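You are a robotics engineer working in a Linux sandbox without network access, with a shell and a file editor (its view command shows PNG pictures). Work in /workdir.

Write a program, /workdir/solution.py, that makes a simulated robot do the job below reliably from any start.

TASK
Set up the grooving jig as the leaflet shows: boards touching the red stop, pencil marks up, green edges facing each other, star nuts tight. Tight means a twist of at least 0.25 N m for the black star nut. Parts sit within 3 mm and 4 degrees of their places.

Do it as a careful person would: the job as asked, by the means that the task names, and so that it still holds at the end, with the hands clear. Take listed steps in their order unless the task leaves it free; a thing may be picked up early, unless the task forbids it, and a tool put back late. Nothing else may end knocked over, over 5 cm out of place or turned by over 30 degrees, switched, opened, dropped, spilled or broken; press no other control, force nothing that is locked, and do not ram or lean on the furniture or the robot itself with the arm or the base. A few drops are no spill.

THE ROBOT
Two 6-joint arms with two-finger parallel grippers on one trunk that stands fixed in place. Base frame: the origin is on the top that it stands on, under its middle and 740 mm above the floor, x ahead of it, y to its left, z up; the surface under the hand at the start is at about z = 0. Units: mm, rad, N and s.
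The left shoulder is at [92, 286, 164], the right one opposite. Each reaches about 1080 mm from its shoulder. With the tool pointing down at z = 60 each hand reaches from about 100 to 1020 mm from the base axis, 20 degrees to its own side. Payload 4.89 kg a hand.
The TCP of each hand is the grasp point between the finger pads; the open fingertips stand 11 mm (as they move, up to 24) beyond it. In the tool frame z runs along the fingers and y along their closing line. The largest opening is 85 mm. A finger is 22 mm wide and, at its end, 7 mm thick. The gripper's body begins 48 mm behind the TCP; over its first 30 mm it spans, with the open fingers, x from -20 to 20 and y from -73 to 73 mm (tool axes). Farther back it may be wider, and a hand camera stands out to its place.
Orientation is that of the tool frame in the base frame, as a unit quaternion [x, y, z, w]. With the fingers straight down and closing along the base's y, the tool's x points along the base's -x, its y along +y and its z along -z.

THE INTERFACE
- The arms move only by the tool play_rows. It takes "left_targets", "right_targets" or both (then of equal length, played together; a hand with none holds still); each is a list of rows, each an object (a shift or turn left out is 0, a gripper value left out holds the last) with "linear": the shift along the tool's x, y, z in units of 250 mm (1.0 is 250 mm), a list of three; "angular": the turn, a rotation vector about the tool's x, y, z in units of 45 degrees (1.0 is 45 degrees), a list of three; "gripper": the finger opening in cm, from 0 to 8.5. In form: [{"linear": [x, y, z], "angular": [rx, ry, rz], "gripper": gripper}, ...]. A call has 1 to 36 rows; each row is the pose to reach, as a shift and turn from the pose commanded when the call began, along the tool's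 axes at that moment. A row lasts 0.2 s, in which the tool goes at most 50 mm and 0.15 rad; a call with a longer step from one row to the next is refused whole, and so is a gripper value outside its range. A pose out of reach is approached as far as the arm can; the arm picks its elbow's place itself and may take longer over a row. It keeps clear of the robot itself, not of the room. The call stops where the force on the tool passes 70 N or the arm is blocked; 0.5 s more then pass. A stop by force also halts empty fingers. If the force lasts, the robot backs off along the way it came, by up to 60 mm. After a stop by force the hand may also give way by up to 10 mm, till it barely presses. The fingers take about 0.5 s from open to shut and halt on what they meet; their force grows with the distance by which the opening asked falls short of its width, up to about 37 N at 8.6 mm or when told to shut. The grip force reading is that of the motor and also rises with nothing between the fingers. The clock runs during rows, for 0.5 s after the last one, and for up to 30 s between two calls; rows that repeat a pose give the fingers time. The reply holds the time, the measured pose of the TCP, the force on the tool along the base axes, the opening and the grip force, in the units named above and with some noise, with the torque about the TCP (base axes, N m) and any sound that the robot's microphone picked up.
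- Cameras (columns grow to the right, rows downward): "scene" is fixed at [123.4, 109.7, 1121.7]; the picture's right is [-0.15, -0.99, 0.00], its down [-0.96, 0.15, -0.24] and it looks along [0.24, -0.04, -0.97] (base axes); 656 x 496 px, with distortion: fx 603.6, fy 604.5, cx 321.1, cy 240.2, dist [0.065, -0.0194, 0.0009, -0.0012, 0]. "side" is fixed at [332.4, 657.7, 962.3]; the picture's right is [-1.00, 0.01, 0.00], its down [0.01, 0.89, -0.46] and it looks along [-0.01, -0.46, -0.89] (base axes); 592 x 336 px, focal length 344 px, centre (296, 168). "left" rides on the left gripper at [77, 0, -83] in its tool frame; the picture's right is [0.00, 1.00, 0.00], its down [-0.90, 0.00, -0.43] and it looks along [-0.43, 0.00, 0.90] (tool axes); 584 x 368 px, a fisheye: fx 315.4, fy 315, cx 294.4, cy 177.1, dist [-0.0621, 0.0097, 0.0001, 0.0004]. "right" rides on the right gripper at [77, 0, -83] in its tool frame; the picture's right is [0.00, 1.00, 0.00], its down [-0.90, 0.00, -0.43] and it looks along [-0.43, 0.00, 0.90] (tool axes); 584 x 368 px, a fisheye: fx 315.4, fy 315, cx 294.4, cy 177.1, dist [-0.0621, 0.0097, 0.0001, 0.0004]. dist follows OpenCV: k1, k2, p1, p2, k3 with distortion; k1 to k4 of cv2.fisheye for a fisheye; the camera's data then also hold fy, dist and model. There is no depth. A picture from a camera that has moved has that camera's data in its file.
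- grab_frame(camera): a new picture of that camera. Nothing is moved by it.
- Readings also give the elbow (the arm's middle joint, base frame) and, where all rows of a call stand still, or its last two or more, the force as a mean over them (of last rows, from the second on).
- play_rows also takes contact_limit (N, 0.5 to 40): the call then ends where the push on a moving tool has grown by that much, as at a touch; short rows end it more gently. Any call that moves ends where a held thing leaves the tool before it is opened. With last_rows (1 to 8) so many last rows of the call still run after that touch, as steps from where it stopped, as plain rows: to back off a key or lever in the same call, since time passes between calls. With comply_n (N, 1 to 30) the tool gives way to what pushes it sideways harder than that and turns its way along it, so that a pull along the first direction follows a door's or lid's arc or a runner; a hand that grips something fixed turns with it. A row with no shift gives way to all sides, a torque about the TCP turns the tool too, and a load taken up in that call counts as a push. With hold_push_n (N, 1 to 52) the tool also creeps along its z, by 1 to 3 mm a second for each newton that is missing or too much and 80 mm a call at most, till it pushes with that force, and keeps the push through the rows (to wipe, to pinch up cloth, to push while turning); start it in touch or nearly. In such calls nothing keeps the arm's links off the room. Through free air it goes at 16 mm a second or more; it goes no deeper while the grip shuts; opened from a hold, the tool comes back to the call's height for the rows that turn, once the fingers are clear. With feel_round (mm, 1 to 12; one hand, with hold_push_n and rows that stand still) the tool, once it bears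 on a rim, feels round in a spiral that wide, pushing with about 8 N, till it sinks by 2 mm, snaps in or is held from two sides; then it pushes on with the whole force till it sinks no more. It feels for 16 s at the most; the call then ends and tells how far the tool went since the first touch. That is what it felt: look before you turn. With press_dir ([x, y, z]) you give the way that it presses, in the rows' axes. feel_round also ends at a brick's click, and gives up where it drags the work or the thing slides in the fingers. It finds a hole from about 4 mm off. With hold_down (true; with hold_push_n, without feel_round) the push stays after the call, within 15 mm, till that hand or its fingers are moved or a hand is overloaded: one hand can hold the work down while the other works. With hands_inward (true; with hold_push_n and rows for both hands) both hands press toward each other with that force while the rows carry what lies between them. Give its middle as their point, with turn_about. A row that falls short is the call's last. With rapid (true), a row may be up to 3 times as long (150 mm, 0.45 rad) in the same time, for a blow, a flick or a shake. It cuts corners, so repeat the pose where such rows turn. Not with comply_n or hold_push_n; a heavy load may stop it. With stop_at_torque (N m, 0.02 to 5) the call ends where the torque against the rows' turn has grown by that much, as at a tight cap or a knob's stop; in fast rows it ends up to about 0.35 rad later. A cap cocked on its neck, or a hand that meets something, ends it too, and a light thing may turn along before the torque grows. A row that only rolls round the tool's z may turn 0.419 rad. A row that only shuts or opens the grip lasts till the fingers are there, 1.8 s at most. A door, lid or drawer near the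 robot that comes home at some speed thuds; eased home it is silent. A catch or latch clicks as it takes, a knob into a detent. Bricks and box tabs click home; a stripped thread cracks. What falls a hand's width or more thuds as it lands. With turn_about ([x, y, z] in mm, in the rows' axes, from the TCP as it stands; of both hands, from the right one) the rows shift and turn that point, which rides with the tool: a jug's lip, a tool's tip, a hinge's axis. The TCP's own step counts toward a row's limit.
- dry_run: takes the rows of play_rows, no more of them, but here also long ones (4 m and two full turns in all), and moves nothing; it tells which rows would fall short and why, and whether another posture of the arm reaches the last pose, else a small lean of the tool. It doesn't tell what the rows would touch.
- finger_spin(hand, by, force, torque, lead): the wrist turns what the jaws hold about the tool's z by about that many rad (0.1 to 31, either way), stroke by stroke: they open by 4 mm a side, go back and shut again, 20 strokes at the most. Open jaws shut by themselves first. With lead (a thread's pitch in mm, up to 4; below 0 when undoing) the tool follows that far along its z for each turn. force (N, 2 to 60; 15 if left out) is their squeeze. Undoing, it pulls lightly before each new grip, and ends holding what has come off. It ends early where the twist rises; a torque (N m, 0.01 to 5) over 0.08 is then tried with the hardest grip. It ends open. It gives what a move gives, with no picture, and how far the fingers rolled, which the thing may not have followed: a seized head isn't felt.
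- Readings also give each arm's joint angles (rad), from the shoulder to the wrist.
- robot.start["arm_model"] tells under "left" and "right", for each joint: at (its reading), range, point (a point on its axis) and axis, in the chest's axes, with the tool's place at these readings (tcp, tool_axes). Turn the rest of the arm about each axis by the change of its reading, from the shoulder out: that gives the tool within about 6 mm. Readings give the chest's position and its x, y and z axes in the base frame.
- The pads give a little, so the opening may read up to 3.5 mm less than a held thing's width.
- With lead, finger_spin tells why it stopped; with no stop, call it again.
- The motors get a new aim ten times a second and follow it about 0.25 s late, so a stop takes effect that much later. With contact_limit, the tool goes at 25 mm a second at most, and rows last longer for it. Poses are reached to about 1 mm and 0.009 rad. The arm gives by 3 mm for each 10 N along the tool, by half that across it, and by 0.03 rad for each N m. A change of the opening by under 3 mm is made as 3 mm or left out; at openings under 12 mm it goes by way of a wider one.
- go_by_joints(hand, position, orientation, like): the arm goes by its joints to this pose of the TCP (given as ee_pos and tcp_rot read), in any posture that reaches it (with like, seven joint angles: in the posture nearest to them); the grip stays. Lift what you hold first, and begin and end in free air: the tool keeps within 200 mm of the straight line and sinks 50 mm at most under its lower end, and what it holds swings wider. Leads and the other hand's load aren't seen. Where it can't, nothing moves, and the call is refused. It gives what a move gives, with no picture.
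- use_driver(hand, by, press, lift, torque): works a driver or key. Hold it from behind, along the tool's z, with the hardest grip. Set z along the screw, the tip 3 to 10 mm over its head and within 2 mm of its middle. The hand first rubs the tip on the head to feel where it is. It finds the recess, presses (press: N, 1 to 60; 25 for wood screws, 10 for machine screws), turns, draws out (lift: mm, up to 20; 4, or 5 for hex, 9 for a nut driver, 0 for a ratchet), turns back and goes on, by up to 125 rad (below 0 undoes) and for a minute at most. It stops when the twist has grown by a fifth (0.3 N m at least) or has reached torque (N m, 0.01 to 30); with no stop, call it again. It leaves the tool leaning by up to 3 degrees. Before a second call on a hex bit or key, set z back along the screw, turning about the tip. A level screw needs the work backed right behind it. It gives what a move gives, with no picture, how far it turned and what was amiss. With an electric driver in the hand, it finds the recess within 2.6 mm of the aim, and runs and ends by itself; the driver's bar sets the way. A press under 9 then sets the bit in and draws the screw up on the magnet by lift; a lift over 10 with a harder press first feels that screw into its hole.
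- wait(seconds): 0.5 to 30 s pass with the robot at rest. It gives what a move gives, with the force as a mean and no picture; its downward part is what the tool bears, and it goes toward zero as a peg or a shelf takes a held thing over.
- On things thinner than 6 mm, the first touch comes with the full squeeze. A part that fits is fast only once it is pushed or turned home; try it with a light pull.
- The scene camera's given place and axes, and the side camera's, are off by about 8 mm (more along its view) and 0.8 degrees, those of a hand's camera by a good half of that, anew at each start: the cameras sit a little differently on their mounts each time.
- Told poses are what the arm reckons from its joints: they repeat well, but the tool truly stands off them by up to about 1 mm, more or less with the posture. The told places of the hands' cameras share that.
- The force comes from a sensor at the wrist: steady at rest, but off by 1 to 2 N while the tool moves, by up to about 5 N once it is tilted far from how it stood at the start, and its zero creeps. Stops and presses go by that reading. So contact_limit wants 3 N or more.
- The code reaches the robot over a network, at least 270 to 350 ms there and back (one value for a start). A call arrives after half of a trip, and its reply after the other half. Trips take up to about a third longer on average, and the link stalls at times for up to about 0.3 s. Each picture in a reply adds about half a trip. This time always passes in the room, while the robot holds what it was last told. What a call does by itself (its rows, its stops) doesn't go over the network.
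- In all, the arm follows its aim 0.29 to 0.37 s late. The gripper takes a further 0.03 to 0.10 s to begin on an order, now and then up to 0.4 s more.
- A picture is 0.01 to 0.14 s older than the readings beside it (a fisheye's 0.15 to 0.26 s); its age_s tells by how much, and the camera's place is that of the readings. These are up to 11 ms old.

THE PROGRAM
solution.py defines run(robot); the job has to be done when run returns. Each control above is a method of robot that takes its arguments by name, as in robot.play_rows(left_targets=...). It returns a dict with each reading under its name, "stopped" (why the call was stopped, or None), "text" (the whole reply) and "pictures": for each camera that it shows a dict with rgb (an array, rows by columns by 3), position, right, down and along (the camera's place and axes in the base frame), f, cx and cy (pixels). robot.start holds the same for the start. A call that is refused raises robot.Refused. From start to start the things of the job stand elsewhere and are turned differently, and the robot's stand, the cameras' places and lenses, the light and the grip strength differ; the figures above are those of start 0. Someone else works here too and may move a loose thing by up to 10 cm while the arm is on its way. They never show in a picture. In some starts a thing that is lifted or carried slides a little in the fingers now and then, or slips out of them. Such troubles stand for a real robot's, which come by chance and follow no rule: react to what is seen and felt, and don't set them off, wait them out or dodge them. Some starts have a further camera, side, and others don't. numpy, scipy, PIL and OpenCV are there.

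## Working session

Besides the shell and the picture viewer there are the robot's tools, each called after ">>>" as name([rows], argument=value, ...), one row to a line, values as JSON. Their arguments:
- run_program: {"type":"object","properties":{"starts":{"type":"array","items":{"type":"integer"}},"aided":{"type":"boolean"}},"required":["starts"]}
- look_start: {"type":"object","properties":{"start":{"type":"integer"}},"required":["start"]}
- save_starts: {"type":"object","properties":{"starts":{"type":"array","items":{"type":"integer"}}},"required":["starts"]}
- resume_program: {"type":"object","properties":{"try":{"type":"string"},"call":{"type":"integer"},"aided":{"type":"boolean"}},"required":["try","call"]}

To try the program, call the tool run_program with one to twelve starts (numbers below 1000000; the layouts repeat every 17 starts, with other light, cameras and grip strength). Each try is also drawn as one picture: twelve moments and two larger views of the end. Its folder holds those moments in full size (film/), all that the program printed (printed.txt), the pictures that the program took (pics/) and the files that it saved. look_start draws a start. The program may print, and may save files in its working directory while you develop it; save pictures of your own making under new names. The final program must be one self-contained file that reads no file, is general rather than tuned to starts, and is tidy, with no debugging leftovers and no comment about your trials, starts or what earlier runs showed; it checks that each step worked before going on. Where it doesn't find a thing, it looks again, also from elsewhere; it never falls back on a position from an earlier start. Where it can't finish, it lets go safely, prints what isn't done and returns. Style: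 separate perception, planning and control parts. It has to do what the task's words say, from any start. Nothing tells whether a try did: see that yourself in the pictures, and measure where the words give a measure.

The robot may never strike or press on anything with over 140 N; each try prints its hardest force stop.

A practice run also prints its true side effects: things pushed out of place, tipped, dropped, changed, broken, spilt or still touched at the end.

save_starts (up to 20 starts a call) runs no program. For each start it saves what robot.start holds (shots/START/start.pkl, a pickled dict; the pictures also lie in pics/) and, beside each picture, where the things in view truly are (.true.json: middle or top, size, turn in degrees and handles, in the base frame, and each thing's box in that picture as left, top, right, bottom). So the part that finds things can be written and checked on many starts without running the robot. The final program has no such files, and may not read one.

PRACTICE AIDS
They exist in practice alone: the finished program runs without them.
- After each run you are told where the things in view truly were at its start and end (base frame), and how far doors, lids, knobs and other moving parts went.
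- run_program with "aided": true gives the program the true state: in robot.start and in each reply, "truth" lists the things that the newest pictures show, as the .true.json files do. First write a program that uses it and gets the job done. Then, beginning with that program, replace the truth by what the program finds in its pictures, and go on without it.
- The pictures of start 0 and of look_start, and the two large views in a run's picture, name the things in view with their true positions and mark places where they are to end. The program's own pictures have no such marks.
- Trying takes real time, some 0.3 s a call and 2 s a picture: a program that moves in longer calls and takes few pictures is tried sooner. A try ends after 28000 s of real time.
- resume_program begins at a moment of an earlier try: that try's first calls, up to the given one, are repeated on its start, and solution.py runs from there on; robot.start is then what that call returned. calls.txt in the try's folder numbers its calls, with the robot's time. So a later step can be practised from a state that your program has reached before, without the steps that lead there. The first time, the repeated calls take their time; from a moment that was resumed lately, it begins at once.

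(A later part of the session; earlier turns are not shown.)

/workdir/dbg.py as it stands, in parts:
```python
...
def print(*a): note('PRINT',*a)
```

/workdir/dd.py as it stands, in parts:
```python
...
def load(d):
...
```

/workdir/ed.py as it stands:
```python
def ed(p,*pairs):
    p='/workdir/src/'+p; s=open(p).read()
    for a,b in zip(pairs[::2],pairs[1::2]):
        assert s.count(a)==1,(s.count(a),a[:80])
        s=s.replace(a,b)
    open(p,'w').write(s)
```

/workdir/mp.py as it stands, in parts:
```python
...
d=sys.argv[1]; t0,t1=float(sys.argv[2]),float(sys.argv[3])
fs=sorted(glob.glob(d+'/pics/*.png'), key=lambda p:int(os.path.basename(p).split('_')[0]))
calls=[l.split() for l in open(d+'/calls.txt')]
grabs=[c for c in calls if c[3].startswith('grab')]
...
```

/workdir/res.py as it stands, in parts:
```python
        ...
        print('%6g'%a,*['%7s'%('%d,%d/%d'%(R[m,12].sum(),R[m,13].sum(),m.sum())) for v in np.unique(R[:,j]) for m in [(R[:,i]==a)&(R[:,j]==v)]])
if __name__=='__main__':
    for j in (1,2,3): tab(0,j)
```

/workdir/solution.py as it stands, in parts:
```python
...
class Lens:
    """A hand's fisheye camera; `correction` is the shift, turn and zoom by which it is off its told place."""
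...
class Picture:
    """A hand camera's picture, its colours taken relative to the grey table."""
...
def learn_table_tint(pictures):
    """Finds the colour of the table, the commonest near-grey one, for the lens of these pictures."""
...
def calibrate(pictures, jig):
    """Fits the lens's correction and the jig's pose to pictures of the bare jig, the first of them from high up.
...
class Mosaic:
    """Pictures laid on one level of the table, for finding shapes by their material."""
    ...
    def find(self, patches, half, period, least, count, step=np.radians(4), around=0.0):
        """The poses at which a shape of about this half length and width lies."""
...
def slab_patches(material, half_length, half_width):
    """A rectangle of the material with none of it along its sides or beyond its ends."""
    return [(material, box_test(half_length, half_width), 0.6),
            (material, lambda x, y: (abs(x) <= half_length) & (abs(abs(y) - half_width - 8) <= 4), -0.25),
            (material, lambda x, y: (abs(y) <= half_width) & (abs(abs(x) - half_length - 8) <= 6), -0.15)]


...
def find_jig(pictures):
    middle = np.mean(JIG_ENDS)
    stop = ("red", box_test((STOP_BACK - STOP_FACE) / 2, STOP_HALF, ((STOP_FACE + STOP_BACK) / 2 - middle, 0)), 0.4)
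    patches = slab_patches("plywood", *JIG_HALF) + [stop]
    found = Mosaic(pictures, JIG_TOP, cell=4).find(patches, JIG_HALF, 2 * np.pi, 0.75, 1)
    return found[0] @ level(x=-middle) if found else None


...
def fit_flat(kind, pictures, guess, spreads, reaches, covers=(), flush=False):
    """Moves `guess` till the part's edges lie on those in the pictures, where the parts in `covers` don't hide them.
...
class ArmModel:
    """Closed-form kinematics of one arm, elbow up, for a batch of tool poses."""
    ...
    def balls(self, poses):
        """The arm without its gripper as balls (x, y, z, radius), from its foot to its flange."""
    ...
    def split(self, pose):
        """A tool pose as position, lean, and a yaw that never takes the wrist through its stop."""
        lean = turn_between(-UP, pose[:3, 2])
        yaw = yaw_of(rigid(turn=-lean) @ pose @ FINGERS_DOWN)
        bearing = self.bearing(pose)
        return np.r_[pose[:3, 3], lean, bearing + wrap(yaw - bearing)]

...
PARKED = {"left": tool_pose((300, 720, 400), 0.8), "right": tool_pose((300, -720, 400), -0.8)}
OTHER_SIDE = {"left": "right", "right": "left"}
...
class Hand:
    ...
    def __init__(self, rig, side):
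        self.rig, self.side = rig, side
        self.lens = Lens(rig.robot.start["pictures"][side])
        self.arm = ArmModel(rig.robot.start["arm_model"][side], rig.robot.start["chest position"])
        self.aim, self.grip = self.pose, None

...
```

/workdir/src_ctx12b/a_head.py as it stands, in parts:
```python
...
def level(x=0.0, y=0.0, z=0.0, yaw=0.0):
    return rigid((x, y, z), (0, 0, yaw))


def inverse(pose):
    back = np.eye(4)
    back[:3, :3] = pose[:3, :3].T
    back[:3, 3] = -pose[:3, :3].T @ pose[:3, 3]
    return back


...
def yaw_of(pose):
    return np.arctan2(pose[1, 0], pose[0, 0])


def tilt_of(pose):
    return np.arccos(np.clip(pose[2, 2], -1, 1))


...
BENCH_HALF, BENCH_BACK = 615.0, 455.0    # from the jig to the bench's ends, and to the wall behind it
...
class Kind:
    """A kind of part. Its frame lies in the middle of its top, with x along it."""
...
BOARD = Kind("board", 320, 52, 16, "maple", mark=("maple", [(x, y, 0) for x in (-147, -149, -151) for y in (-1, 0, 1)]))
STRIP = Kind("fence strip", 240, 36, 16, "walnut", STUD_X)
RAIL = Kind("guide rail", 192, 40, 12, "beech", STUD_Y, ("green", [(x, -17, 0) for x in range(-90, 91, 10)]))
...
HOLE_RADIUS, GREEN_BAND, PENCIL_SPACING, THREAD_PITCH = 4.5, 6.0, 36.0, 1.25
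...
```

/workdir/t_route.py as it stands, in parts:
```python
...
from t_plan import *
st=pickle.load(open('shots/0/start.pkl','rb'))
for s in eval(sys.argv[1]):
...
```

View /workdir/v/a.png

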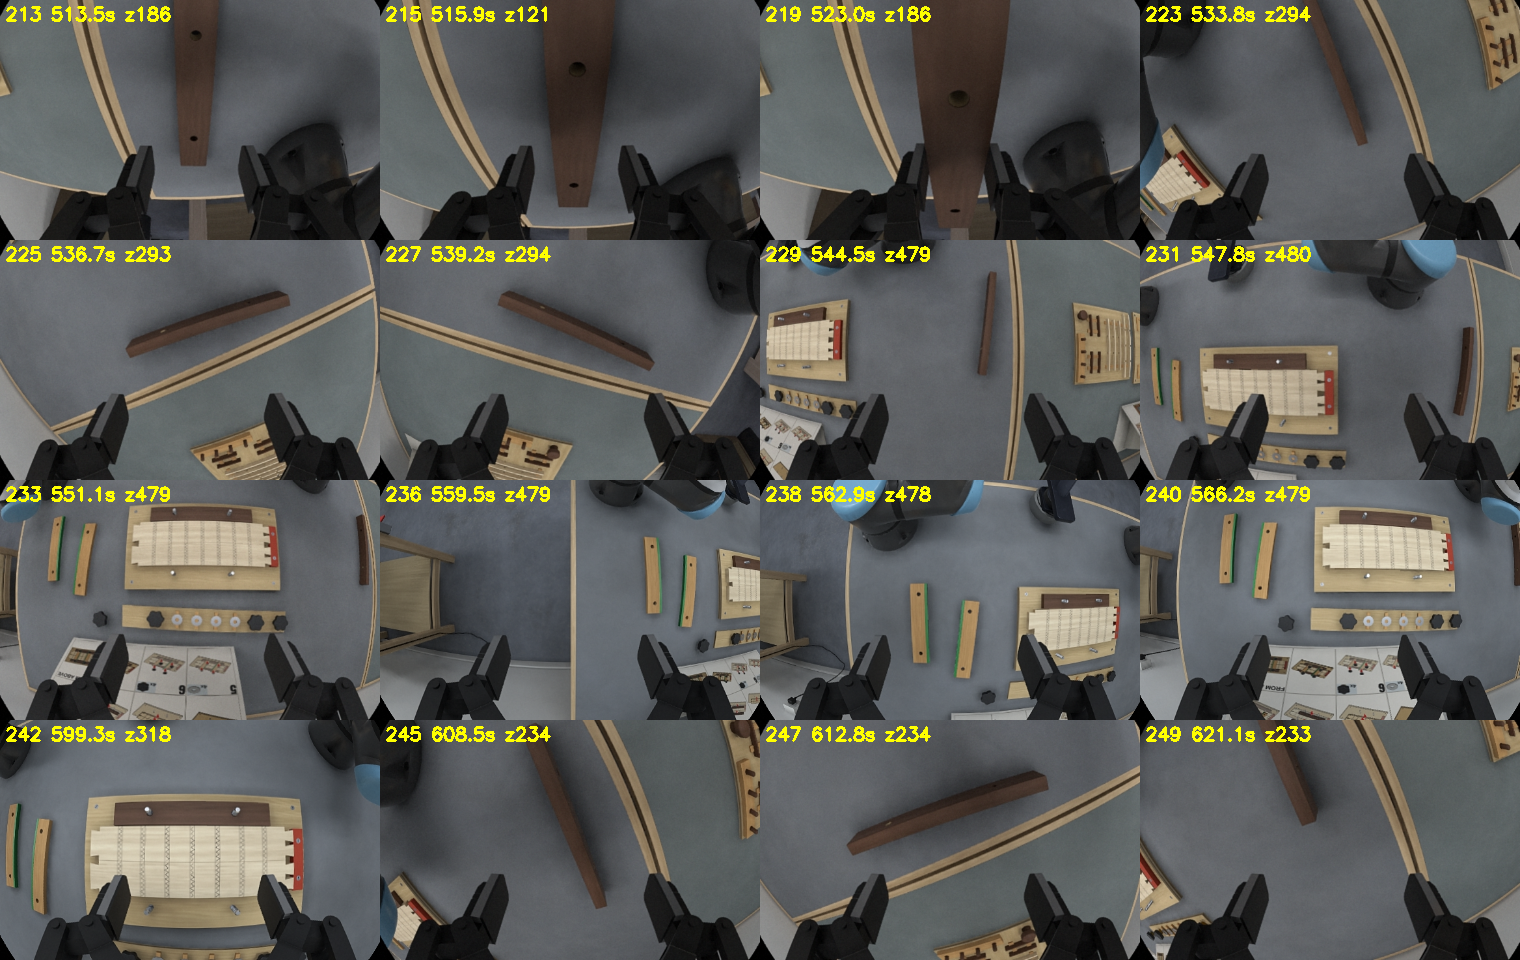

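```bash
cd /workdir && sed -n 7,100p src/b_percep.py; sed -n 150,236p src/b_percep.py; sed -n 318,392p src/b_percep.py; sed -n 424,556p src/b_percep.py
```

```text
class Lens:
    """A hand's fisheye camera; `correction` is the shift, turn and zoom by which it is off its told place."""

    def __init__(self, data):
        self.focal = np.array([data["f"], data["fy"]], float)
        self.centre = np.array([data["cx"], data["cy"]], float)
        self.terms = np.array(data["dist"], float)
        self.correction = np.zeros(7)
        self.calibrated = False
        self.table_tint = np.ones(3, np.float32)
        rows, columns = np.indices(data["rgb"].shape[:2])
        self.all_rays = self.rays(np.stack([columns, rows], -1)).astype(np.float32)

    def bend(self, angle):
        square = angle * angle
        k1, k2, k3, k4 = self.terms
        return angle * (1 + square * (k1 + square * (k2 + square * (k3 + square * k4)))) * (1 + self.correction[6])

    def pixels(self, points):
        radius = np.hypot(points[..., 0], points[..., 1]) + 1e-9
        scale = self.bend(np.minimum(np.arctan2(radius, points[..., 2]), 1.6)) / radius
        return self.centre + self.focal * points[..., :2] * scale[..., None]

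    def rays(self, pixels):
        plane = (np.asarray(pixels, float) - self.centre) / self.focal
        radius = length(plane) + 1e-9
        angles = np.linspace(0, 1.5, 600)
        angle = np.interp(radius, self.bend(angles), angles)
        return np.concatenate([plane * (np.sin(angle) / radius)[..., None], np.cos(angle)[..., None]], -1)


class Picture:
    """A hand camera's picture, its colours taken relative to the grey table."""

    def __init__(self, data, lens, tool, gap, arm_balls):
        self.lens, self.tool, self.gap, self.arm_balls = lens, tool, gap, arm_balls
        self.told = np.eye(4)
        self.told[:3] = np.array([data["right"], data["down"], data["along"], data["position"]], float).T
        self.told[:3, :3] = Rotation.from_matrix(self.told[:3, :3]).as_matrix()
        self.raw = np.asarray(data["rgb"], np.float32)
        self.masks = {}

    @property
    def pose(self):
        return self.told @ rigid(self.lens.correction[:3], self.lens.correction[3:6])

    @property
    def eye(self):
        return self.pose[:3, 3]

    @cached_property
    def rgb(self):
        """Overexposed wood loses its red first; that is made up from its green and blue."""
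        smooth = cv2.GaussianBlur(self.raw, (0, 0), 0.6)
        red, green, blue = cv2.split(smooth / self.lens.table_tint)
        red = np.maximum(red, (smooth[..., 0] > FULL_RED) * green * (green / (blue + 1)) ** 0.55)
        return np.stack([red, green, blue], -1)

    def project(self, points):
        return self.lens.pixels(carry(inverse(self.pose), points))

    def covered_by(self, frame, blocks, margin):
        """1 at the pixels that these boxes, given in `frame`, cover."""
        camera = inverse(frame) @ self.pose
        pace = 1 / (self.lens.all_rays[::2, ::2] @ camera[:3, :3].T.astype(np.float32) + np.float32(1e-7))
        covered = np.zeros(pace.shape[:2], bool)
        for low, high in (np.asarray(blocks) - camera[:3, 3]).astype(np.float32):
            enter = [np.minimum(low[k] * pace[..., k], high[k] * pace[..., k]) for k in range(3)]
            leave = [np.maximum(low[k] * pace[..., k], high[k] * pace[..., k]) for k in range(3)]
            covered |= np.maximum(np.maximum.reduce(enter), 0) < np.minimum.reduce(leave)
        return cv2.dilate(cv2.resize(covered.astype(np.uint8), self.raw.shape[1::-1]), disc(margin))

    @property
    def clear(self):
        return self.clear_to(np.inf)

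    def clear_to(self, depth):
        """1 where neither the robot nor the lens's rim hides the view as far as `depth`."""
        margin = 3 if self.lens.calibrated else 18
        balls = self.arm_balls[length(self.arm_balls[:, :3] - self.eye) < np.hypot(depth, self.arm_balls[:, 3])]
        key = (margin, len(balls))
        if key not in self.masks:
            rays = self.lens.all_rays[::4, ::4] @ self.pose[:3, :3].T
            offsets, radii = balls[:, :3] - self.eye, balls[:, 3]
            arms = (rays @ unit(offsets).T > np.sqrt(np.maximum(1 - (radii / length(offsets)) ** 2, 0.3))).any(2)
            hidden = cv2.dilate(cv2.resize(arms.astype(np.uint8), self.raw.shape[1::-1]), disc(4))
            hidden |= self.covered_by(self.tool, hand_blocks(self.gap), margin) | (self.lens.all_rays[..., 2] < 0.5)
            self.masks[key] = np.pad(1 - hidden[2:-2, 2:-2], 2).astype(np.float32)
        return self.masks[key]

    def sees(self, points):
        return sample(self.clear, self.project(points)) > 0.99


class Edges:
    """Points on a thing's edges, in its own frame, with the material on their inner side."""
    points: np.ndarray
    along: np.ndarray
    outward: np.ndarray
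    material: str
    side_height: float = 0.0    # of the side face under the edge of a top face

    def only(self, chosen):
        side_height = np.resize(self.side_height, chosen.shape)[chosen]
        return Edges(self.points[chosen], self.along[chosen], self.outward[chosen], self.material, side_height)


def outline_edges(corners, height, material, side_height, spacing=5.0):
    """The edges of a level face whose corners run anticlockwise."""
    corners = np.c_[np.asarray(corners, float), np.full(len(corners), height)]
    points, along = [], []
    for start, end in zip(corners, np.roll(corners, -1, 0)):
        span = length(end - start)
        places = np.linspace(2, span - 2, max(int(span / spacing), 2))
        points.append(start + places[:, None] * (end - start) / span)
        along.append(np.tile((end - start) / span, (len(places), 1)))
    along = np.concatenate(along)
    return Edges(np.concatenate(points), along, np.cross(along, UP), material, side_height)


def circle_edges(centres, radius, material, hole=False, count=16):
    radial = np.tile(heading(np.arange(count) * 2 * np.pi / count), (len(centres), 1))
    points = np.repeat(np.asarray(centres, float), count, 0) + radius * radial
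    return Edges(points, np.cross(UP, radial), -radial if hole else radial, material)


def rectangle(low_x, high_x, half_width):
    return [(low_x, -half_width), (high_x, -half_width), (high_x, half_width), (low_x, half_width)]


@dataclass
class Sighting:
    """Edge points that were found in a picture."""
    picture: Picture
    points: np.ndarray
    pixels: np.ndarray
    normals: np.ndarray
    weights: np.ndarray
    sought: int

    def misses(self, pose):
        return ((self.picture.project(carry(pose, self.points)) - self.pixels) * self.normals).sum(1)


def seek_edges(picture, pose, edges, reach, hidden=None):
    """Looks across each edge, `reach` pixels either way, for the step that the material ends at.

    A side face shows as a shade; one that is turned upward is as bright as the top, so its lower edge is sought."""
    rotation = pose[:3, :3]
    outward = edges.outward @ rotation.T
    shows_side = ((unit(picture.eye - carry(pose, edges.points)) * outward).sum(1) > 0.1) & (edges.side_height > 0)
    shaded = shows_side & (outward[:, 2] < 0.17)
    own_points = edges.points - np.outer((shows_side & ~shaded) * edges.side_height, UP)
    points = carry(pose, own_points)
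    pixels = picture.project(points)
    along = unit(picture.project(points + 0.5 * edges.along @ rotation.T) - pixels)
    normals = along[:, ::-1] * (1, -1)
    normals *= np.sign(((picture.project(points + 0.5 * outward) - pixels) * normals).sum(1))[:, None]
    clear = picture.clear if hidden is None else picture.clear * (1 - hidden)
    seen = (sample(clear, pixels) > 0.99) & (sample(clear, pixels + 2 * normals) > 0.99)
    own_points, pixels, along, normals, shaded = (each[seen] for each in (own_points, pixels, along, normals, shaded))

    steps = np.arange(-round(2 * reach) - 5, round(2 * reach) + 6) / 2
    line = pixels[:, None] + steps[:, None] * normals[:, None]
    profile = sum(sample(picture.rgb, line + side * along[:, None]) for side in (-1, 0, 1)) / 3
    slope, inner, outer = profile[:, 6:-4] - profile[:, 4:-6], profile[:, :-10], profile[:, 10:]
    steps, line = steps[5:-5], line[:, 5:-5]
    strength = edge_strength(slope, edges.material)
    strength[shaded] = np.maximum(-slope[shaded].mean(2), 0)
    peak = np.zeros_like(strength, bool)
    peak[:, 1:-1] = (strength[:, 1:-1] >= strength[:, :-2]) & (strength[:, 1:-1] > strength[:, 2:])
    contrast = strength / (np.maximum(inner, outer).mean(2) + 20)
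    score = peak * np.minimum(contrast / 0.12, 1 + contrast) * likeness(inner, edges.material) * sample(clear, line)
    best = (score * np.exp(-0.5 * (steps / reach) ** 2)).argmax(1).clip(1, len(steps) - 2)
    rows = np.arange(len(best))
    before, top, after = (strength[rows, best + k] for k in (-1, 0, 1))
    offsets = steps[best] + 0.25 * np.clip((after - before) / (2 * top - before - after + 1e-6), -1, 1)
    found = score[rows, best] > 0.12
    return Sighting(picture, own_points[found], (pixels + offsets[:, None] * normals)[found], normals[found],
                    np.minimum(score[rows, best], 1)[found], int(seen.sum()))

class Mosaic:
    """Pictures laid on one level of the table, for finding shapes by their material."""

    def __init__(self, pictures, height, centre=(330, 0), half=(430, 800), cell=3.0):
        self.pictures, self.cell = pictures, cell
        xs, ys = (np.arange(middle - span, middle + span, cell) for middle, span in zip(centre, half))
        self.points = np.stack(np.meshgrid(xs, ys, [height], indexing="ij"), -1)[:, :, 0]

    def blend(self, measure):
        """The mean of `measure` over the pictures, the steepest views counting most."""
        total, weights = np.zeros((2, *self.points.shape[:2]), np.float32)
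        for picture in self.pictures:
            steepness = unit(picture.eye - self.points)[..., 2]
            for patch in ndimage.find_objects((steepness > 0.5).astype(np.uint8)):
                pixels = picture.project(self.points[patch])
                weight = sample(picture.clear, pixels) * (steepness[patch] > 0.5) * steepness[patch] ** 6
                total[patch] += measure(sample(picture.rgb, pixels), weight > 0) * weight
                weights[patch] += weight
        return total / (weights + 1e-6)

    def evidence(self, material):
        """+1 where the material shows, -1 where another does, 0 where nothing is seen."""
        measure = {"paper": paper_likeness}.get(material, lambda rgb, seen: np.minimum(2 * likeness(rgb, material), 1))
        return self.blend(lambda rgb, seen: 2 * measure(rgb, seen) - 1).astype(np.float32)

    def match(self, patches, yaws):
        """The best score and yaw at each cell, for a shape made of (material, test on x and y, weight) patches."""
        reach = np.arange(-80, 81) * self.cell
        offsets = np.stack(np.meshgrid(reach, reach, [0], indexing="ij"), -1)[:, :, 0]
        evidence = {material: self.evidence(material) for material in {patch[0] for patch in patches}}
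        best, best_yaw = np.full(self.points.shape[:2], -np.inf), np.zeros(self.points.shape[:2])
        for yaw in yaws:
            local = carry(level(yaw=-yaw), offsets)
            kernels = dict.fromkeys(evidence, 0)
            for material, test, weight in patches:
                inside = test(local[..., 0], local[..., 1])
                kernels[material] = kernels[material] + weight * inside / inside.sum()
            score = sum(cv2.filter2D(evidence[material], -1, kernel.astype(np.float32), borderType=cv2.BORDER_CONSTANT)
                        for material, kernel in kernels.items())
            best_yaw[score > best] = yaw
            best = np.maximum(best, score)
        return best, best_yaw

    def peaks(self, scores, least, apart, count):
        """The cells with the highest scores, best first."""
        scores, cells = scores.copy(), []
        while len(cells) < count and scores.max() > least:
            cells.append(np.unravel_index(scores.argmax(), scores.shape))
            scores[apart(cells[-1])] = -np.inf
        return cells

    def find(self, patches, half, period, least, count, step=np.radians(4), around=0.0):
        """The poses at which a shape of about this half length and width lies."""
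        scores, yaws = self.match(patches, around + np.arange(-period / 2, period / 2, step))

        def pose(cell):
            return level(*self.points[cell], yaws[cell])

        def apart(cell):
            return (abs(carry(inverse(pose(cell)), self.points)[..., :2]) < np.multiply(half, 1.7)).all(-1)

        return [pose(cell) for cell in self.peaks(scores, least, apart, count)]


def box_test(half_length, half_width, middle=(0, 0)):
    return lambda x, y: (abs(x - middle[0]) <= half_length) & (abs(y - middle[1]) <= half_width)


def slab_patches(material, half_length, half_width):
    """A rectangle of the material with none of it along its sides or beyond its ends."""
    return [(material, box_test(half_length, half_width), 0.6),
            (material, lambda x, y: (abs(x) <= half_length) & (abs(abs(y) - half_width - 8) <= 4), -0.25),
            (material, lambda x, y: (abs(y) <= half_width) & (abs(abs(x) - half_length - 8) <= 6), -0.15)]


# ---------------------------------------------------------------------------- flat parts

def flat_edges(kind, flush):
    """The edges that run along the part, and those that tell how far along it lies; no side shows of a `flush` part."""
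    half, side = kind.length / 2, kind.width / 2
    corners = rectangle(-half, half, side)
    if kind is BOARD:
        corners = [(-half, -21), (-144.2, -19), (-144.2, -side), (144.2, -side), (144.2, -19), (half, -21)]
        corners += [(x, -y) for x, y in corners[::-1]]
    if kind is RAIL:
        corners[:2] = [(x, y + GREEN_BAND) for x, y in corners[:2]]
    outline = outline_edges(corners, 0, kind.material, 0 if flush else kind.thickness, 4)
    if kind is RAIL:
        outline.side_height = outline.side_height * (outline.outward[:, 1] > -0.5)
    lengthwise = abs(outline.along[:, 0]) > 0.7
    model = [outline.only(lengthwise), outline.only(~lengthwise)]
    if kind.hole_offset:
        centres = [(-kind.hole_offset, 0, 0), (kind.hole_offset, 0, 0)]
        model.append(circle_edges(centres, HOLE_RADIUS, kind.material, hole=True, count=24))
    return model


def fit_flat(kind, pictures, guess, spreads, reaches, covers=(), flush=False):
    """Moves `guess` till the part's edges lie on those in the pictures, where the parts in `covers` don't hide them.

    `spreads` tell how far it may shift along and turn about its own axes.
    Returns the pose and the share of its edges that were found there."""
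    def place(values):
        return guess @ rigid(values[:3], values[3:])

    model, values = flat_edges(kind, flush), np.zeros(6)
    hidden = [cover_of(picture, covers) for picture in pictures]
    for reach in reaches:
        groups = [[seek_edges(picture, place(values), edges, reach, cover) for picture, cover in zip(pictures, hidden)]
                  for edges in model]
        start = (values, np.zeros(6))
        values, _ = solve_robustly(sum(groups, []), place, start, np.array(spreads), max(reach / 4, 0.5))
    pose = place(values)
    counts = np.array([np.sum([((abs(one.misses(pose)) < 1.2).sum(), one.sought) for one in group], 0)
                       for group in groups])
    weights = np.minimum(counts[:, 1], 8) * (2, 1, 1)[:len(counts)]
    shares = counts[:, 0] / np.maximum(counts[:, 1], 1)
    lengthwise = max(shares[1:]) if counts[1, 1] >= 8 else 1.0
    return pose, min(weights @ shares / max(weights.sum(), 16), 0.2 + 1.5 * lengthwise)


def mark_contrast(kind, pictures, pose):
    """Above zero if the part lies the way round that `pose` says, below if the other way; zero if it doesn't show."""
    material, spots = kind.mark
    sides = []
    for turn in (0, np.pi):
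        points = carry(pose @ level(yaw=turn), spots)
        total = weights = 0.0
        for picture in pictures:
            pixels, sight = picture.project(points), picture.eye - points
            weight = sample(picture.clear, pixels) * unit(sight)[:, 2] ** 4 / length(sight) ** 2
            colours = sample(picture.rgb, pixels)
            shows = likeness(colours, material)
            if material == kind.material:
                beside = np.maximum(*(sample(picture.rgb, picture.project(points + side * pose[:3, 1])).mean(-1)
                                      for side in (-10, 10)))
                shows = np.clip((colours.mean(-1) / (beside + 1) - 0.6) / 0.3, 0, 1)
            total, weights = total + (weight * shows).sum(), weights + weight.sum()
        sides.append(total / weights if weights > 0 else 0.5)
    return sides[0] - sides[1]


def pencil_marks_show(picture, board):
    """Whether darker bands cross the top of the board at their even spacing."""
    along = np.arange(-4 * PENCIL_SPACING, 4 * PENCIL_SPACING)
    pixels = picture.project(carry(board, np.stack(np.meshgrid(along, np.arange(-18, 19, 3), [0]), -1)[:, :, 0]))
    colours = sample(picture.rgb, pixels)
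    wood = (likeness(colours, "maple") > 0.05).mean(0) > 0.9
    brightness = np.log(colours.mean((0, 2)) + 1)
    dips = (ndimage.median_filter(brightness, 21) - brightness).reshape(8, -1)
    folded = (dips * wood.reshape(8, -1)).sum(0) / np.maximum(wood.reshape(8, -1).sum(0), 1)
    return ndimage.uniform_filter1d(folded, 5, mode="wrap").max() > 0.02


def right_way_round(kind, pictures, pose):
    return pose @ level(yaw=np.pi) if kind.mark and mark_contrast(kind, pictures, pose) < 0 else pose


def fit_lying(kind, pictures, guess):
    """Fits a flat part that lies on the table or, failing that, on top of something."""
    def fit_freely(start, reaches):
        pose, share = fit_flat(kind, pictures, start, (15, 15, 10, 0.15, 0.1, 0.08), reaches)
        return pose, share - 0.05

    flat = level(*guess[:2, 3], kind.thickness, yaw_of(guess))
    fits = [fit_flat(kind, pictures, flat, (10, 10, 1e-3, 1e-5, 1e-5, 0.06), (10, 5, 2.5, 2.5))]
    if fits[0][1] < 0.7:
        starts = [guess] + [shifted(flat, rise * UP) @ rigid(turn=(0, slope / kind.length, 0)) for rise, slope in
                            ((18, 0), (34, 0), (50, 0), (14, 28), (14, -28), (28, 56), (28, -56), (42, 36), (42, -36))]
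        fits += [fit_freely(start, (24, 12, 6, 3, 2.5)) for start in starts]
        best = max(fits[1:], key=lambda fit: fit[1])[0] @ rigid(kind.middle)
        fits += [fit_freely(best @ rigid(turn=(roll, 0, 0)) @ rigid(-kind.middle), (12, 6, 3, 2.5))
                 for roll in (-0.7, -0.35, 0.35, 0.7)]
    return max(fits, key=lambda fit: fit[1])


def find_flat(kind, pictures, count, height, **region):
    """Up to `count` parts of this kind with their tops near `height`: (pose, how well it shows) pairs."""
    half = (kind.length / 2, kind.width / 2 - (GREEN_BAND / 2 if kind is RAIL else 0))
    found = []
    for pose in Mosaic(pictures, height, **region).find(slab_patches(kind.material, *half), half, np.pi, 0.35, count):
        views = [picture for picture in pictures if picture.sees(carry(pose, [(x, 0, 0) for x in (-60, 0, 60)])).any()]
        if kind is RAIL:
            ways = [pose @ level(yaw=turn) @ level(y=-GREEN_BAND / 2) for turn in (0, np.pi)]
            fits = [fit_lying(kind, views, way) for way in ways]
            fits = [fit for fit in fits if mark_contrast(kind, views, fit[0]) > 0.2]
        else:
            fits = [fit_lying(kind, views, pose)] if views else []
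        if fits:
            best, share = max(fits, key=lambda fit: fit[1])
            found.append((right_way_round(kind, views, best), share))
    return found


def fit_held_flat(kind, picture, guess):
    """Fits a flat part between the fingers, where it may have slid or swung."""
    def fit(start):
        return fit_flat(kind, [picture], start, (6, 1.5, 2.5, 0.01, 0.06, 0.012), (12, 6, 3, 2.5))

    best = fit(guess)
    if best[1] < 0.7:
        pads = picture.tool @ rigid((0, 0, tip_reach(kind.width) - 5))
        for swing, slide in itertools.product(np.radians(np.arange(-35, 36, 7)), (0, -14, 14, -30, 30)):
            pose, share = fit(pads @ rigid(turn=(0, swing, 0)) @ inverse(pads) @ guess @ level(x=slide))
            best = max(best, (pose, share - 0.05), key=lambda fit: fit[1])
    return best
```

```bash
cd /workdir && sed -n 140,240p src/a_head.py; grep -n "^def find_parts" -A62 src/b_q_round.py; sed -n 132,149p src/c_plan.py; cat runs/040_start181/pics/$(ls runs/040_start181/pics | grep left.json | sed -n 30p); ls runs | grep 150; cat dd.py
```

```text
SCREWS = [(x, y, 0) for x in (-162.1, 172.3) for y in (-88.1, 88.1)]


@dataclass(eq=False)
class Kind:
    """A kind of part. Its frame lies in the middle of its top, with x along it."""
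    name: str
    length: float
    width: float
    thickness: float
    material: str = ""
    hole_offset: float = 0.0
    mark: tuple = ()      # a material, and the spots where it shows only if the part lies the right way round
    discs: tuple = ()     # what a round part is made of: (radius, top, bottom)
    ridges: tuple = ()

    @property
    def block(self):
        return np.array([(-self.length / 2, -self.width / 2, -self.thickness), (self.length / 2, self.width / 2, 0)])

    @property
    def middle(self):
        """The middle of what the fingers hold."""
        return (self.discs[0][2] if self.discs else -self.thickness) / 2 * UP

    def solids(self, pose):
        """The part as (frame, boxes in that frame) pairs."""
        if not self.discs:
            return [(pose, [self.block, *self.ridges])]
        blocks = [((-radius, -0.35 * radius, bottom), (radius, 0.35 * radius, top))
                  for radius, top, bottom in self.discs]
        return [(pose @ level(yaw=turn * np.pi / 4), blocks) for turn in range(4)]

    def underside(self, pose):
        """The height of the part's lowest point."""
        if not self.discs:
            return carry(pose, list(itertools.product(*self.block.T)))[:, 2].min()
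        return pose[2, 3] + min(height * pose[2, 2] - radius * length(pose[2, :2])
                                for radius, *heights in self.discs for height in heights)


BOARD = Kind("board", 320, 52, 16, "maple", mark=("maple", [(x, y, 0) for x in (-147, -149, -151) for y in (-1, 0, 1)]))
STRIP = Kind("fence strip", 240, 36, 16, "walnut", STUD_X)
RAIL = Kind("guide rail", 192, 40, 12, "beech", STUD_Y, ("green", [(x, -17, 0) for x in range(-90, 91, 10)]))
WASHER = Kind("washer", 24, 24, 2, discs=((12, 0, -2),))
NUT = Kind("star nut", 39.5, 39.5, 25, discs=((19.75, 0, -13), (9.5, -13, -25)))
HARDWARE_BOARD = Kind("hardware board", 400, 52, 9, "plywood",
                      ridges=tuple(((x - 3, -18, 0), (x + 3, 18, 8)) for x in (-66, -22, 22, 66)))
HOLE_RADIUS, GREEN_BAND, PENCIL_SPACING, THREAD_PITCH = 4.5, 6.0, 36.0, 1.25
LEAFLET_WIDTH, LEAFLET_LENGTH, LEAFLET_SLOPE = 420.0, 297.0, np.radians(63)
230:def find_parts(kind, pictures, count, height, **region):
231-    """The poses of the parts of this kind that show near `height`, the clearest first."""
232-    found = (find_round if kind.discs else find_flat)(kind, pictures, count, height, **region)
233-    return [pose for pose, score in sorted(found, key=lambda fit: -fit[1])
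234-            if shows(kind, score, 0.1 * (kind is WASHER and tilt_of(pose) < 0.1))]
235-
236-
237-def measure_lying(kind, pictures, guess):
238-    """The pose of a part near `guess`, from close views of it, or None if it isn't there."""
239-    if kind.discs:
240-        pose, score = fit_round(kind, pictures, carry(guess, kind.middle))
241-        if tilt_of(pose) < (0.06 if kind is NUT else 0.1):
242-            pose = leant(pose, UP)
243-    else:
244-        pose, score = fit_lying(kind, pictures, guess)
245-    return right_way_round(kind, pictures, pose) if shows(kind, score, faintness(kind, pictures, guess)) else None
246-
247-
248-def measure_again(kind, picture, guess):
249-    """The pose of a part that was measured a moment ago, or None if it isn't there any more."""
250-    if kind.discs:
251-        pose, score = refit_round(kind, [picture], guess, np.eye(3), (2, 2, 0.5, 0.01, 0.01, 0.01))
252-    else:
253-        pose, score = fit_flat(kind, [picture], guess, (3, 3, 1e-3, 1e-5, 1e-5, 0.02), (8, 4, 2.5, 2.5))
254-    return pose if shows(kind, score, 0.12 + faintness(kind, [picture], guess)) else None
255-
256-
257-def measure_held(kind, picture, guess):
258-    """The pose of the part between the fingers, or None if it doesn't show."""
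259-    if kind.discs:
260-        slides = (2.5, 0.4, 1.5) if kind is NUT else (1.5, 0.4, 2.5)    # a washer tends to creep up the pads
261-        pose, score = refit_round(kind, [picture], guess, picture.tool[:3, :3], (*slides, 0.15, 0.02, 0.15))
262-    else:
263-        pose, score = fit_held_flat(kind, picture, guess)
264-    return pose if shows(kind, score, 0.15 + faintness(kind, [picture], guess)) else None
265-
266-
267-def measure_placed(kind, picture, guess, covers):
268-    """The pose of a flat part in the jig, under the parts in `covers`, or None if it doesn't show."""
269-    for flush in (True, False) if kind is STRIP else (False,):
270-        pose, share = fit_flat(kind, [picture], guess, (3, 3, 1, 0.003, 0.01, 0.01), (5, 2.5, 2.5), covers, flush)
271-        if share > 0.7:
272-            return pose
273-    starts = [guess @ level(x=slide) for slide in (range(-112, 113, 16) if kind is BOARD else (0,))]
274-    spreads = (8, 6, 1, 0.003, 0.01, 0.04) if kind is BOARD else (8, 6, 6, 0.02, 0.05, 0.04)
275-    fits = [fit_flat(kind, [picture], start, spreads, (16, 8, 4, 2.5), covers) for start in starts]
276-    pose, share = max(fits + [(pose, share + 0.1)], key=lambda fit: fit[1])
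277-    return pose if shows(kind, share, 0.15) else None
278-
279-
280-def measure_on_stud(kind, pictures, place):
281-    """The pose of the washer or nut that sits or hangs on the stud at this place, or None if it doesn't show."""
282-    pose, score = refit_round(kind, pictures, shifted(place, 2 * UP), np.eye(3), (2, 2, 8, 0.1, 0.1, 0.1))
283-    if score < 0.9:
284-        askew = fit_round(kind, pictures, carry(place, kind.middle))
285-        pose, score = askew if askew[1] > score + 0.1 else (pose, score)
286-    return pose if shows(kind, score, 0.1) else None
@dataclass(eq=False)
class Part:
    kind: Kind
    pose: np.ndarray
    placed: bool = False

    @property
    def middle(self):
        return carry(self.pose, self.kind.middle)

    def is_sight_of(self, other):
        """Whether this is only the other part seen once more; the top of a nut may pass for a washer."""
        off, kind = other.middle - self.middle, other.kind
        alike = kind is self.kind or kind is NUT and self.kind is WASHER
        return alike and length(off) < 0.7 * kind.width and (bool(kind.discs) or abs(off[2]) < 0.7 * kind.thickness)


@dataclass(eq=False)
{"position": [483.6, 79.3, 185.0], "right": [0.003, -1.0, -0.0048], "down": [-0.9024, -0.0048, 0.4308], "along": [-0.4308, 0.003, -0.9024], "f": 315.4, "cx": 294.4, "cy": 177.1, "fy": 315.0, "dist": [-0.0621, 0.0097, 0.0001, 0.0004], "model": "fisheye", "age_s": 0.229}029_start150
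030_start150
031_start150
import pickle,numpy as np,cv2,solution as S,glob
from mont import mont
np.set_printoptions(precision=2,suppress=True,linewidth=200)
L_=S.CAMERA_LEAN; CM=np.array([[0,-np.cos(L_),-np.sin(L_),76.8],[1,0,0,0],[0,-np.sin(L_),np.cos(L_),-83.6],[0,0,0,1]])
def records(d):
    d=d if '/' in d else glob.glob('/workdir/runs/'+d)[0]
    with open(d+'/dump.pkl','rb') as f:
        while 1:
            try: yield pickle.load(f)
            except Exception: return
def read(d):
    P,L,T,extra=[],{},[],None
    for r in records(d):
        if not isinstance(r[0],str): return r
        if r[0]=='pic': P.append(r[1]); L[r[1]['side']]=r[2]
        if r[0]=='truth': T.append(r[1:])
        if r[0]=='extra': extra=r[1]
    return P,L,T,extra
class Lazy:
    def __init__(s,f,n): s.f,s.n,s.c=f,n,{}
    def __len__(s): return s.n
    def __getitem__(s,k):
        if isinstance(k,slice): return [s[i] for i in range(s.n)[k]]
        k=range(s.n)[k]
        if k not in s.c: s.c[k]=s.f(k)
        return s.c[k]
def raw(p): return p['raw'] if p['raw'].ndim==3 else cv2.imdecode(p['raw'],1)
def load(d):
    d=d if '/' in d else glob.glob('/workdir/runs/'+d)[0]
    P,L,T,extra=read(d); lens={}
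    for k,l in L.items():
        q=S.Lens(dict(f=l['focal'][0],fy=l['focal'][1],cx=l['centre'][0],cy=l['centre'][1],dist=l['terms'],rgb=raw(P[0])))
        q.correction=l['correction']; q.table_tint=l['tint']; q.calibrated=True; lens[k]=q
    def mk(n):
        p=P[n]; t=p['told']; q=S.Picture(dict(right=t[:3,0],down=t[:3,1],along=t[:3,2],position=t[:3,3],rgb=raw(p)),lens[p['side']],p['tool'],p['gap'],p['balls']); q.n=n; q.side=p['side']; return q
    return Lazy(mk,len(P)),T,extra
def bgr(p): return np.ascontiguousarray(p.raw[:,:,::-1].astype(np.uint8))
def crop(p,pt,r=60,s=3,pts=None,g=1.0):
    c=p.project(np.array(pt,float)); M=np.array([[s,0,(r-c[0])*s],[0,s,(r-c[1])*s]])
    im=cv2.warpAffine((255*(bgr(p)/255.)**g).astype(np.uint8),M,(2*r*s,2*r*s),flags=cv2.INTER_CUBIC)
    if pts is not None:
        for u in p.project(pts): cv2.circle(im,tuple(np.round(M@np.r_[u,1]).astype(int).tolist()),1,(0,0,255),-1)
    return im
```

```bash
cd /workdir && python3 - <<'E'
from ed import ed
ed('a_head.py', '''HOLE_RADIUS, GREEN_BAND''', '''ON_EDGE = {Kind(f"{kind.name} on its edge", kind.length, kind.thickness, kind.width, material): kind
           for kind, material in ((BOARD, "maple"), (STRIP, "walnut"), (RAIL, "beech"), (RAIL, "green"))}
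HOLE_RADIUS, GREEN_BAND''')
E
./build.sh; grep -n "^def shows" -A8 src/b_q_round.py; cat > t_edge.py <<'E'
import json,glob,os,pickle,time,sys
from dd import *
from solution import *
st=pickle.load(open('shots/0/start.pkl','rb'))
arms={k:ArmModel(st['arm_model'][k],st['chest position']) for k in('left','right')}
def loadrun(d):
    fs=sorted(glob.glob(d+'/pics/*.png'), key=lambda p:int(os.path.basename(p).split('_')[0]))
    calls=[l.split() for l in open(d+'/calls.txt')]
    grabs=[c for c in calls if c[3].startswith('grab')]
    m={int(g[0]):f for g,f in zip(grabs[::-1],fs[::-1])}; lens={}
    def pic(n):
        f=m[n]; j=json.load(open(f[:-3]+'json')); j['rgb']=cv2.imread(f)[:,:,::-1]; side=f[:-4].split('_')[-1]
        if side not in lens: lens[side]=Lens(j)
        p=Picture(j,lens[side],None,85,None); p.tool=p.told@inverse(CM); p.side=side
        p.arm_balls=np.concatenate([arms[side].balls(p.tool[None])[0],arms[OTHER_SIDE[side]].balls(PARKED[OTHER_SIDE[side]][None])[0]])
        return p
    first=[pic(n) for n in sorted(m)[:16]]
    for s in lens: learn_table_tint([p for p in first[:4] if p.side==s])
    jig=find_jig(first[:4])
    for s in lens: print(s,calibrate([p for p in first[4:] if p.side==s],jig)[1])
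    return pic,sorted(m),jig
def f(p): return '(%.1f,%.1f,%.1f y%.1f t%.0f)'%(*p[:3,3],np.degrees(yaw_of(p)),np.degrees(tilt_of(p)))
if __name__=='__main__':
    pic,ns,jig=loadrun('runs/040_start181')
    bench={"centre": (340, jig[1, 3]), "half": (400, BENCH_HALF + 35)}
    for group in ([223,225,227,229,231,233,236,238,240],[229,231,233,236,238,240],[272,274,277,279],[294,296,298,301,303,305],[153,155,157,160,162,164]):
        P=[pic(n) for n in group]; print(group)
        for k in ON_EDGE:
            t0=time.time(); half=(k.length/2,k.width/2)
            for pose in Mosaic(P,k.thickness,**bench).find(slab_patches(k.material,*half),half,np.pi,0.2,3):
                q,s=fit_flat(k,P,pose,(10,10,1e-3,1e-5,1e-5,.06),(10,5,2.5,2.5))
                print('  ',k.name,k.material,f(pose),f(q),'%.2f'%s,'%.1fs'%(time.time()-t0))
    k=list(ON_EDGE)[1]
    for group in ([245,247],[262,264],[284,286],[310,312],[314,316]):
        q,s=fit_flat(k,[pic(n) for n in group],level(296,615,36,-.1),(10,10,1e-3,1e-5,1e-5,.06),(10,5,2.5,2.5)); print(group,f(q),'%.2f'%s)
    for group in ([184,186],):
        q,s=fit_flat(k,[pic(n) for n in group],level(235,-160,36,0),(10,10,1e-3,1e-5,1e-5,.06),(10,5,2.5,2.5)); print('flat',group,f(q),'%.2f'%s)
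E
time python3 t_edge.py
```

```text
220:def shows(kind, score, lenience=0.0):
221-    return score > LEAST_SCORES.get(kind, LEAST_SHARE) - lenience
222-
223-
224-def faintness(kind, pictures, guess):
225-    """How much less well a washer at this pose shows, as the pictures have it nearly edge on."""
226-    facing = np.mean([min(abs(unit(picture.eye - guess[:3, 3]) @ guess[:3, 2]) / 0.6, 1) for picture in pictures])
227-    return 0.6 * (1 - facing) * (kind is WASHER)
228-
right 0.9055201698513801
left 0.8827479338842975
[223, 225, 227, 229, 231, 233, 236, 238, 240]
   board on its edge maple (-27.0,197.9,52.0 y-90.0 t0) (-30.7,200.5,52.0 y-89.6 t0) 0.45 0.8s
   board on its edge maple (-24.0,-234.1,52.0 y-90.0 t0) (-24.4,-229.6,52.0 y-88.1 t0) 0.49 0.9s
   board on its edge maple (291.0,80.9,52.0 y-90.0 t0) (292.0,80.3,52.0 y-89.5 t0) 0.36 1.1s
   fence strip on its edge walnut (291.0,617.9,36.0 y-6.0 t0) (291.4,619.0,36.0 y-6.7 t0) 0.96 0.7s
   fence strip on its edge walnut (270.0,77.9,36.0 y-90.0 t0) (269.7,78.4,36.0 y-89.6 t0) 0.55 0.8s
   fence strip on its edge walnut (249.0,80.9,36.0 y-90.0 t0) (249.1,78.1,36.0 y-89.8 t0) 0.63 0.9s
   guide rail on its edge beech (354.0,-219.1,40.0 y-6.0 t0) (352.8,-216.4,40.0 y-5.8 t0) 0.29 0.6s
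   guide rail on its edge beech (315.0,-342.1,40.0 y2.0 t0) (314.6,-342.4,40.0 y1.4 t0) 0.14 0.8s
   guide rail on its edge beech (315.0,-327.1,40.0 y2.0 t0) (314.8,-325.8,40.0 y1.4 t0) 0.29 0.9s
[229, 231, 233, 236, 238, 240]
   board on its edge maple (-27.0,197.9,52.0 y-90.0 t0) (-30.7,200.5,52.0 y-89.6 t0) 0.45 0.6s
   board on its edge maple (-24.0,-234.1,52.0 y-90.0 t0) (-24.4,-229.6,52.0 y-88.1 t0) 0.49 0.7s
   board on its edge maple (291.0,80.9,52.0 y-90.0 t0) (292.0,80.3,52.0 y-89.5 t0) 0.39 0.8s
   fence strip on its edge walnut (288.0,617.9,36.0 y-6.0 t0) (290.4,619.2,36.0 y-6.7 t0) 0.92 0.5s
   fence strip on its edge walnut (270.0,77.9,36.0 y-90.0 t0) (269.7,78.4,36.0 y-89.6 t0) 0.55 0.6s
   fence strip on its edge walnut (249.0,80.9,36.0 y-90.0 t0) (249.1,78.1,36.0 y-89.8 t0) 0.63 0.7s
   guide rail on its edge beech (354.0,-219.1,40.0 y-6.0 t0) (352.8,-216.4,40.0 y-5.8 t0) 0.29 0.5s
   guide rail on its edge beech (315.0,-342.1,40.0 y2.0 t0) (314.6,-342.4,40.0 y1.4 t0) 0.14 0.6s
   guide rail on its edge beech (315.0,-327.1,40.0 y2.0 t0) (314.8,-325.8,40.0 y1.4 t0) 0.29 0.7s
[272, 274, 277, 279]
   board on its edge maple (372.0,74.9,52.0 y-90.0 t0) (373.8,76.7,52.0 y-89.9 t0) 0.41 0.5s
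   board on its edge maple (291.0,74.9,52.0 y-90.0 t0) (289.7,76.2,52.0 y-89.5 t0) 0.45 0.6s
   board on its edge maple (720.0,-459.1,52.0 y2.0 t0) (716.2,-459.8,52.0 y0.9 t0) 0.39 0.7s
   fence strip on its edge walnut (291.0,614.9,36.0 y-6.0 t0) (290.0,619.5,36.0 y-6.7 t0) 0.98 0.5s
   fence strip on its edge walnut (270.0,77.9,36.0 y-90.0 t0) (270.2,79.4,36.0 y-90.5 t0) 0.62 0.5s
   fence strip on its edge walnut (249.0,77.9,36.0 y-90.0 t0) (249.0,79.3,36.0 y-90.0 t0) 0.75 0.6s
   guide rail on its edge beech (315.0,-339.1,40.0 y2.0 t0) (317.1,-338.6,40.0 y1.0 t0) 0.30 0.5s
   guide rail on its edge beech (351.0,-228.1,40.0 y-6.0 t0) (355.6,-229.8,40.0 y-6.1 t0) 0.31 0.6s
   guide rail on its edge beech (483.0,92.9,40.0 y86.0 t0) (479.2,94.3,40.0 y88.0 t0) 0.40 0.6s
   guide rail on its edge green (315.0,-309.1,40.0 y2.0 t0) (311.0,-307.6,40.0 y1.2 t0) 0.16 0.5s
   guide rail on its edge green (645.0,-372.1,40.0 y-46.0 t0) (645.0,-372.1,40.0 y-46.0 t0) 0.00 0.5s
[294, 296, 298, 301, 303, 305]
   board on its edge maple (-27.0,245.9,52.0 y86.0 t0) (-26.1,251.1,52.0 y86.9 t0) 0.62 0.6s
   board on its edge maple (-21.0,-249.1,52.0 y-86.0 t0) (-21.4,-252.7,52.0 y-87.0 t0) 0.66 0.7s
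   board on its edge maple (369.0,77.9,52.0 y-90.0 t0) (369.7,82.0,52.0 y-89.5 t0) 0.37 0.8s
   fence strip on its edge walnut (291.0,614.9,36.0 y-6.0 t0) (288.8,619.5,36.0 y-6.8 t0) 0.96 0.5s
   fence strip on its edge walnut (270.0,77.9,36.0 y-90.0 t0) (269.5,78.9,36.0 y-89.5 t0) 0.67 0.6s
   fence strip on its edge walnut (249.0,77.9,36.0 y-90.0 t0) (248.6,78.1,36.0 y-89.9 t0) 0.64 0.7s
   guide rail on its edge beech (315.0,-336.1,40.0 y2.0 t0) (313.7,-335.1,40.0 y1.2 t0) 0.27 0.5s
   guide rail on its edge beech (354.0,-222.1,40.0 y-6.0 t0) (355.8,-218.6,40.0 y-6.0 t0) 0.16 0.6s
   guide rail on its edge beech (312.0,-348.1,40.0 y2.0 t0) (313.3,-348.6,40.0 y1.2 t0) 0.17 0.7s
[153, 155, 157, 160, 162, 164]
   board on its edge maple (-27.0,245.9,52.0 y86.0 t0) (-27.2,250.9,52.0 y86.8 t0) 0.61 0.6s
   board on its edge maple (-21.0,-249.1,52.0 y-86.0 t0) (-22.3,-251.9,52.0 y-87.0 t0) 0.65 0.7s
   board on its edge maple (369.0,77.9,52.0 y-90.0 t0) (369.5,81.9,52.0 y-89.5 t0) 0.35 0.8s
   fence strip on its edge walnut (201.0,575.9,36.0 y-2.0 t0) (201.4,578.1,36.0 y-3.2 t0) 0.51 0.5s
   fence strip on its edge walnut (201.0,590.9,36.0 y-6.0 t0) (201.1,586.9,36.0 y-8.3 t0) 0.33 0.6s
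   fence strip on its edge walnut (246.0,-156.1,36.0 y2.0 t0) (247.1,-154.1,36.0 y2.4 t0) 0.27 0.8s
   guide rail on its edge beech (315.0,-336.1,40.0 y2.0 t0) (313.3,-335.1,40.0 y1.3 t0) 0.25 0.6s
   guide rail on its edge beech (354.0,-222.1,40.0 y-6.0 t0) (355.5,-218.5,40.0 y-6.0 t0) 0.17 0.7s
   guide rail on its edge beech (312.0,-348.1,40.0 y2.0 t0) (313.2,-348.5,40.0 y1.1 t0) 0.16 0.8s
[245, 247] (291.6,619.4,36.0 y-6.7 t0) 0.91
[262, 264] (291.7,619.0,36.0 y-6.7 t0) 0.97
[284, 286] (291.8,619.2,36.0 y-6.7 t0) 0.94
[310, 312] (291.8,619.3,36.0 y-6.7 t0) 0.99
[314, 316] (291.7,619.3,36.0 y-6.7 t0) 1.00
flat [184, 186] (232.0,-156.9,36.0 y-0.9 t0) 0.28
real	0m18.344s
user	0m17.733s
sys	0m0.428s
```

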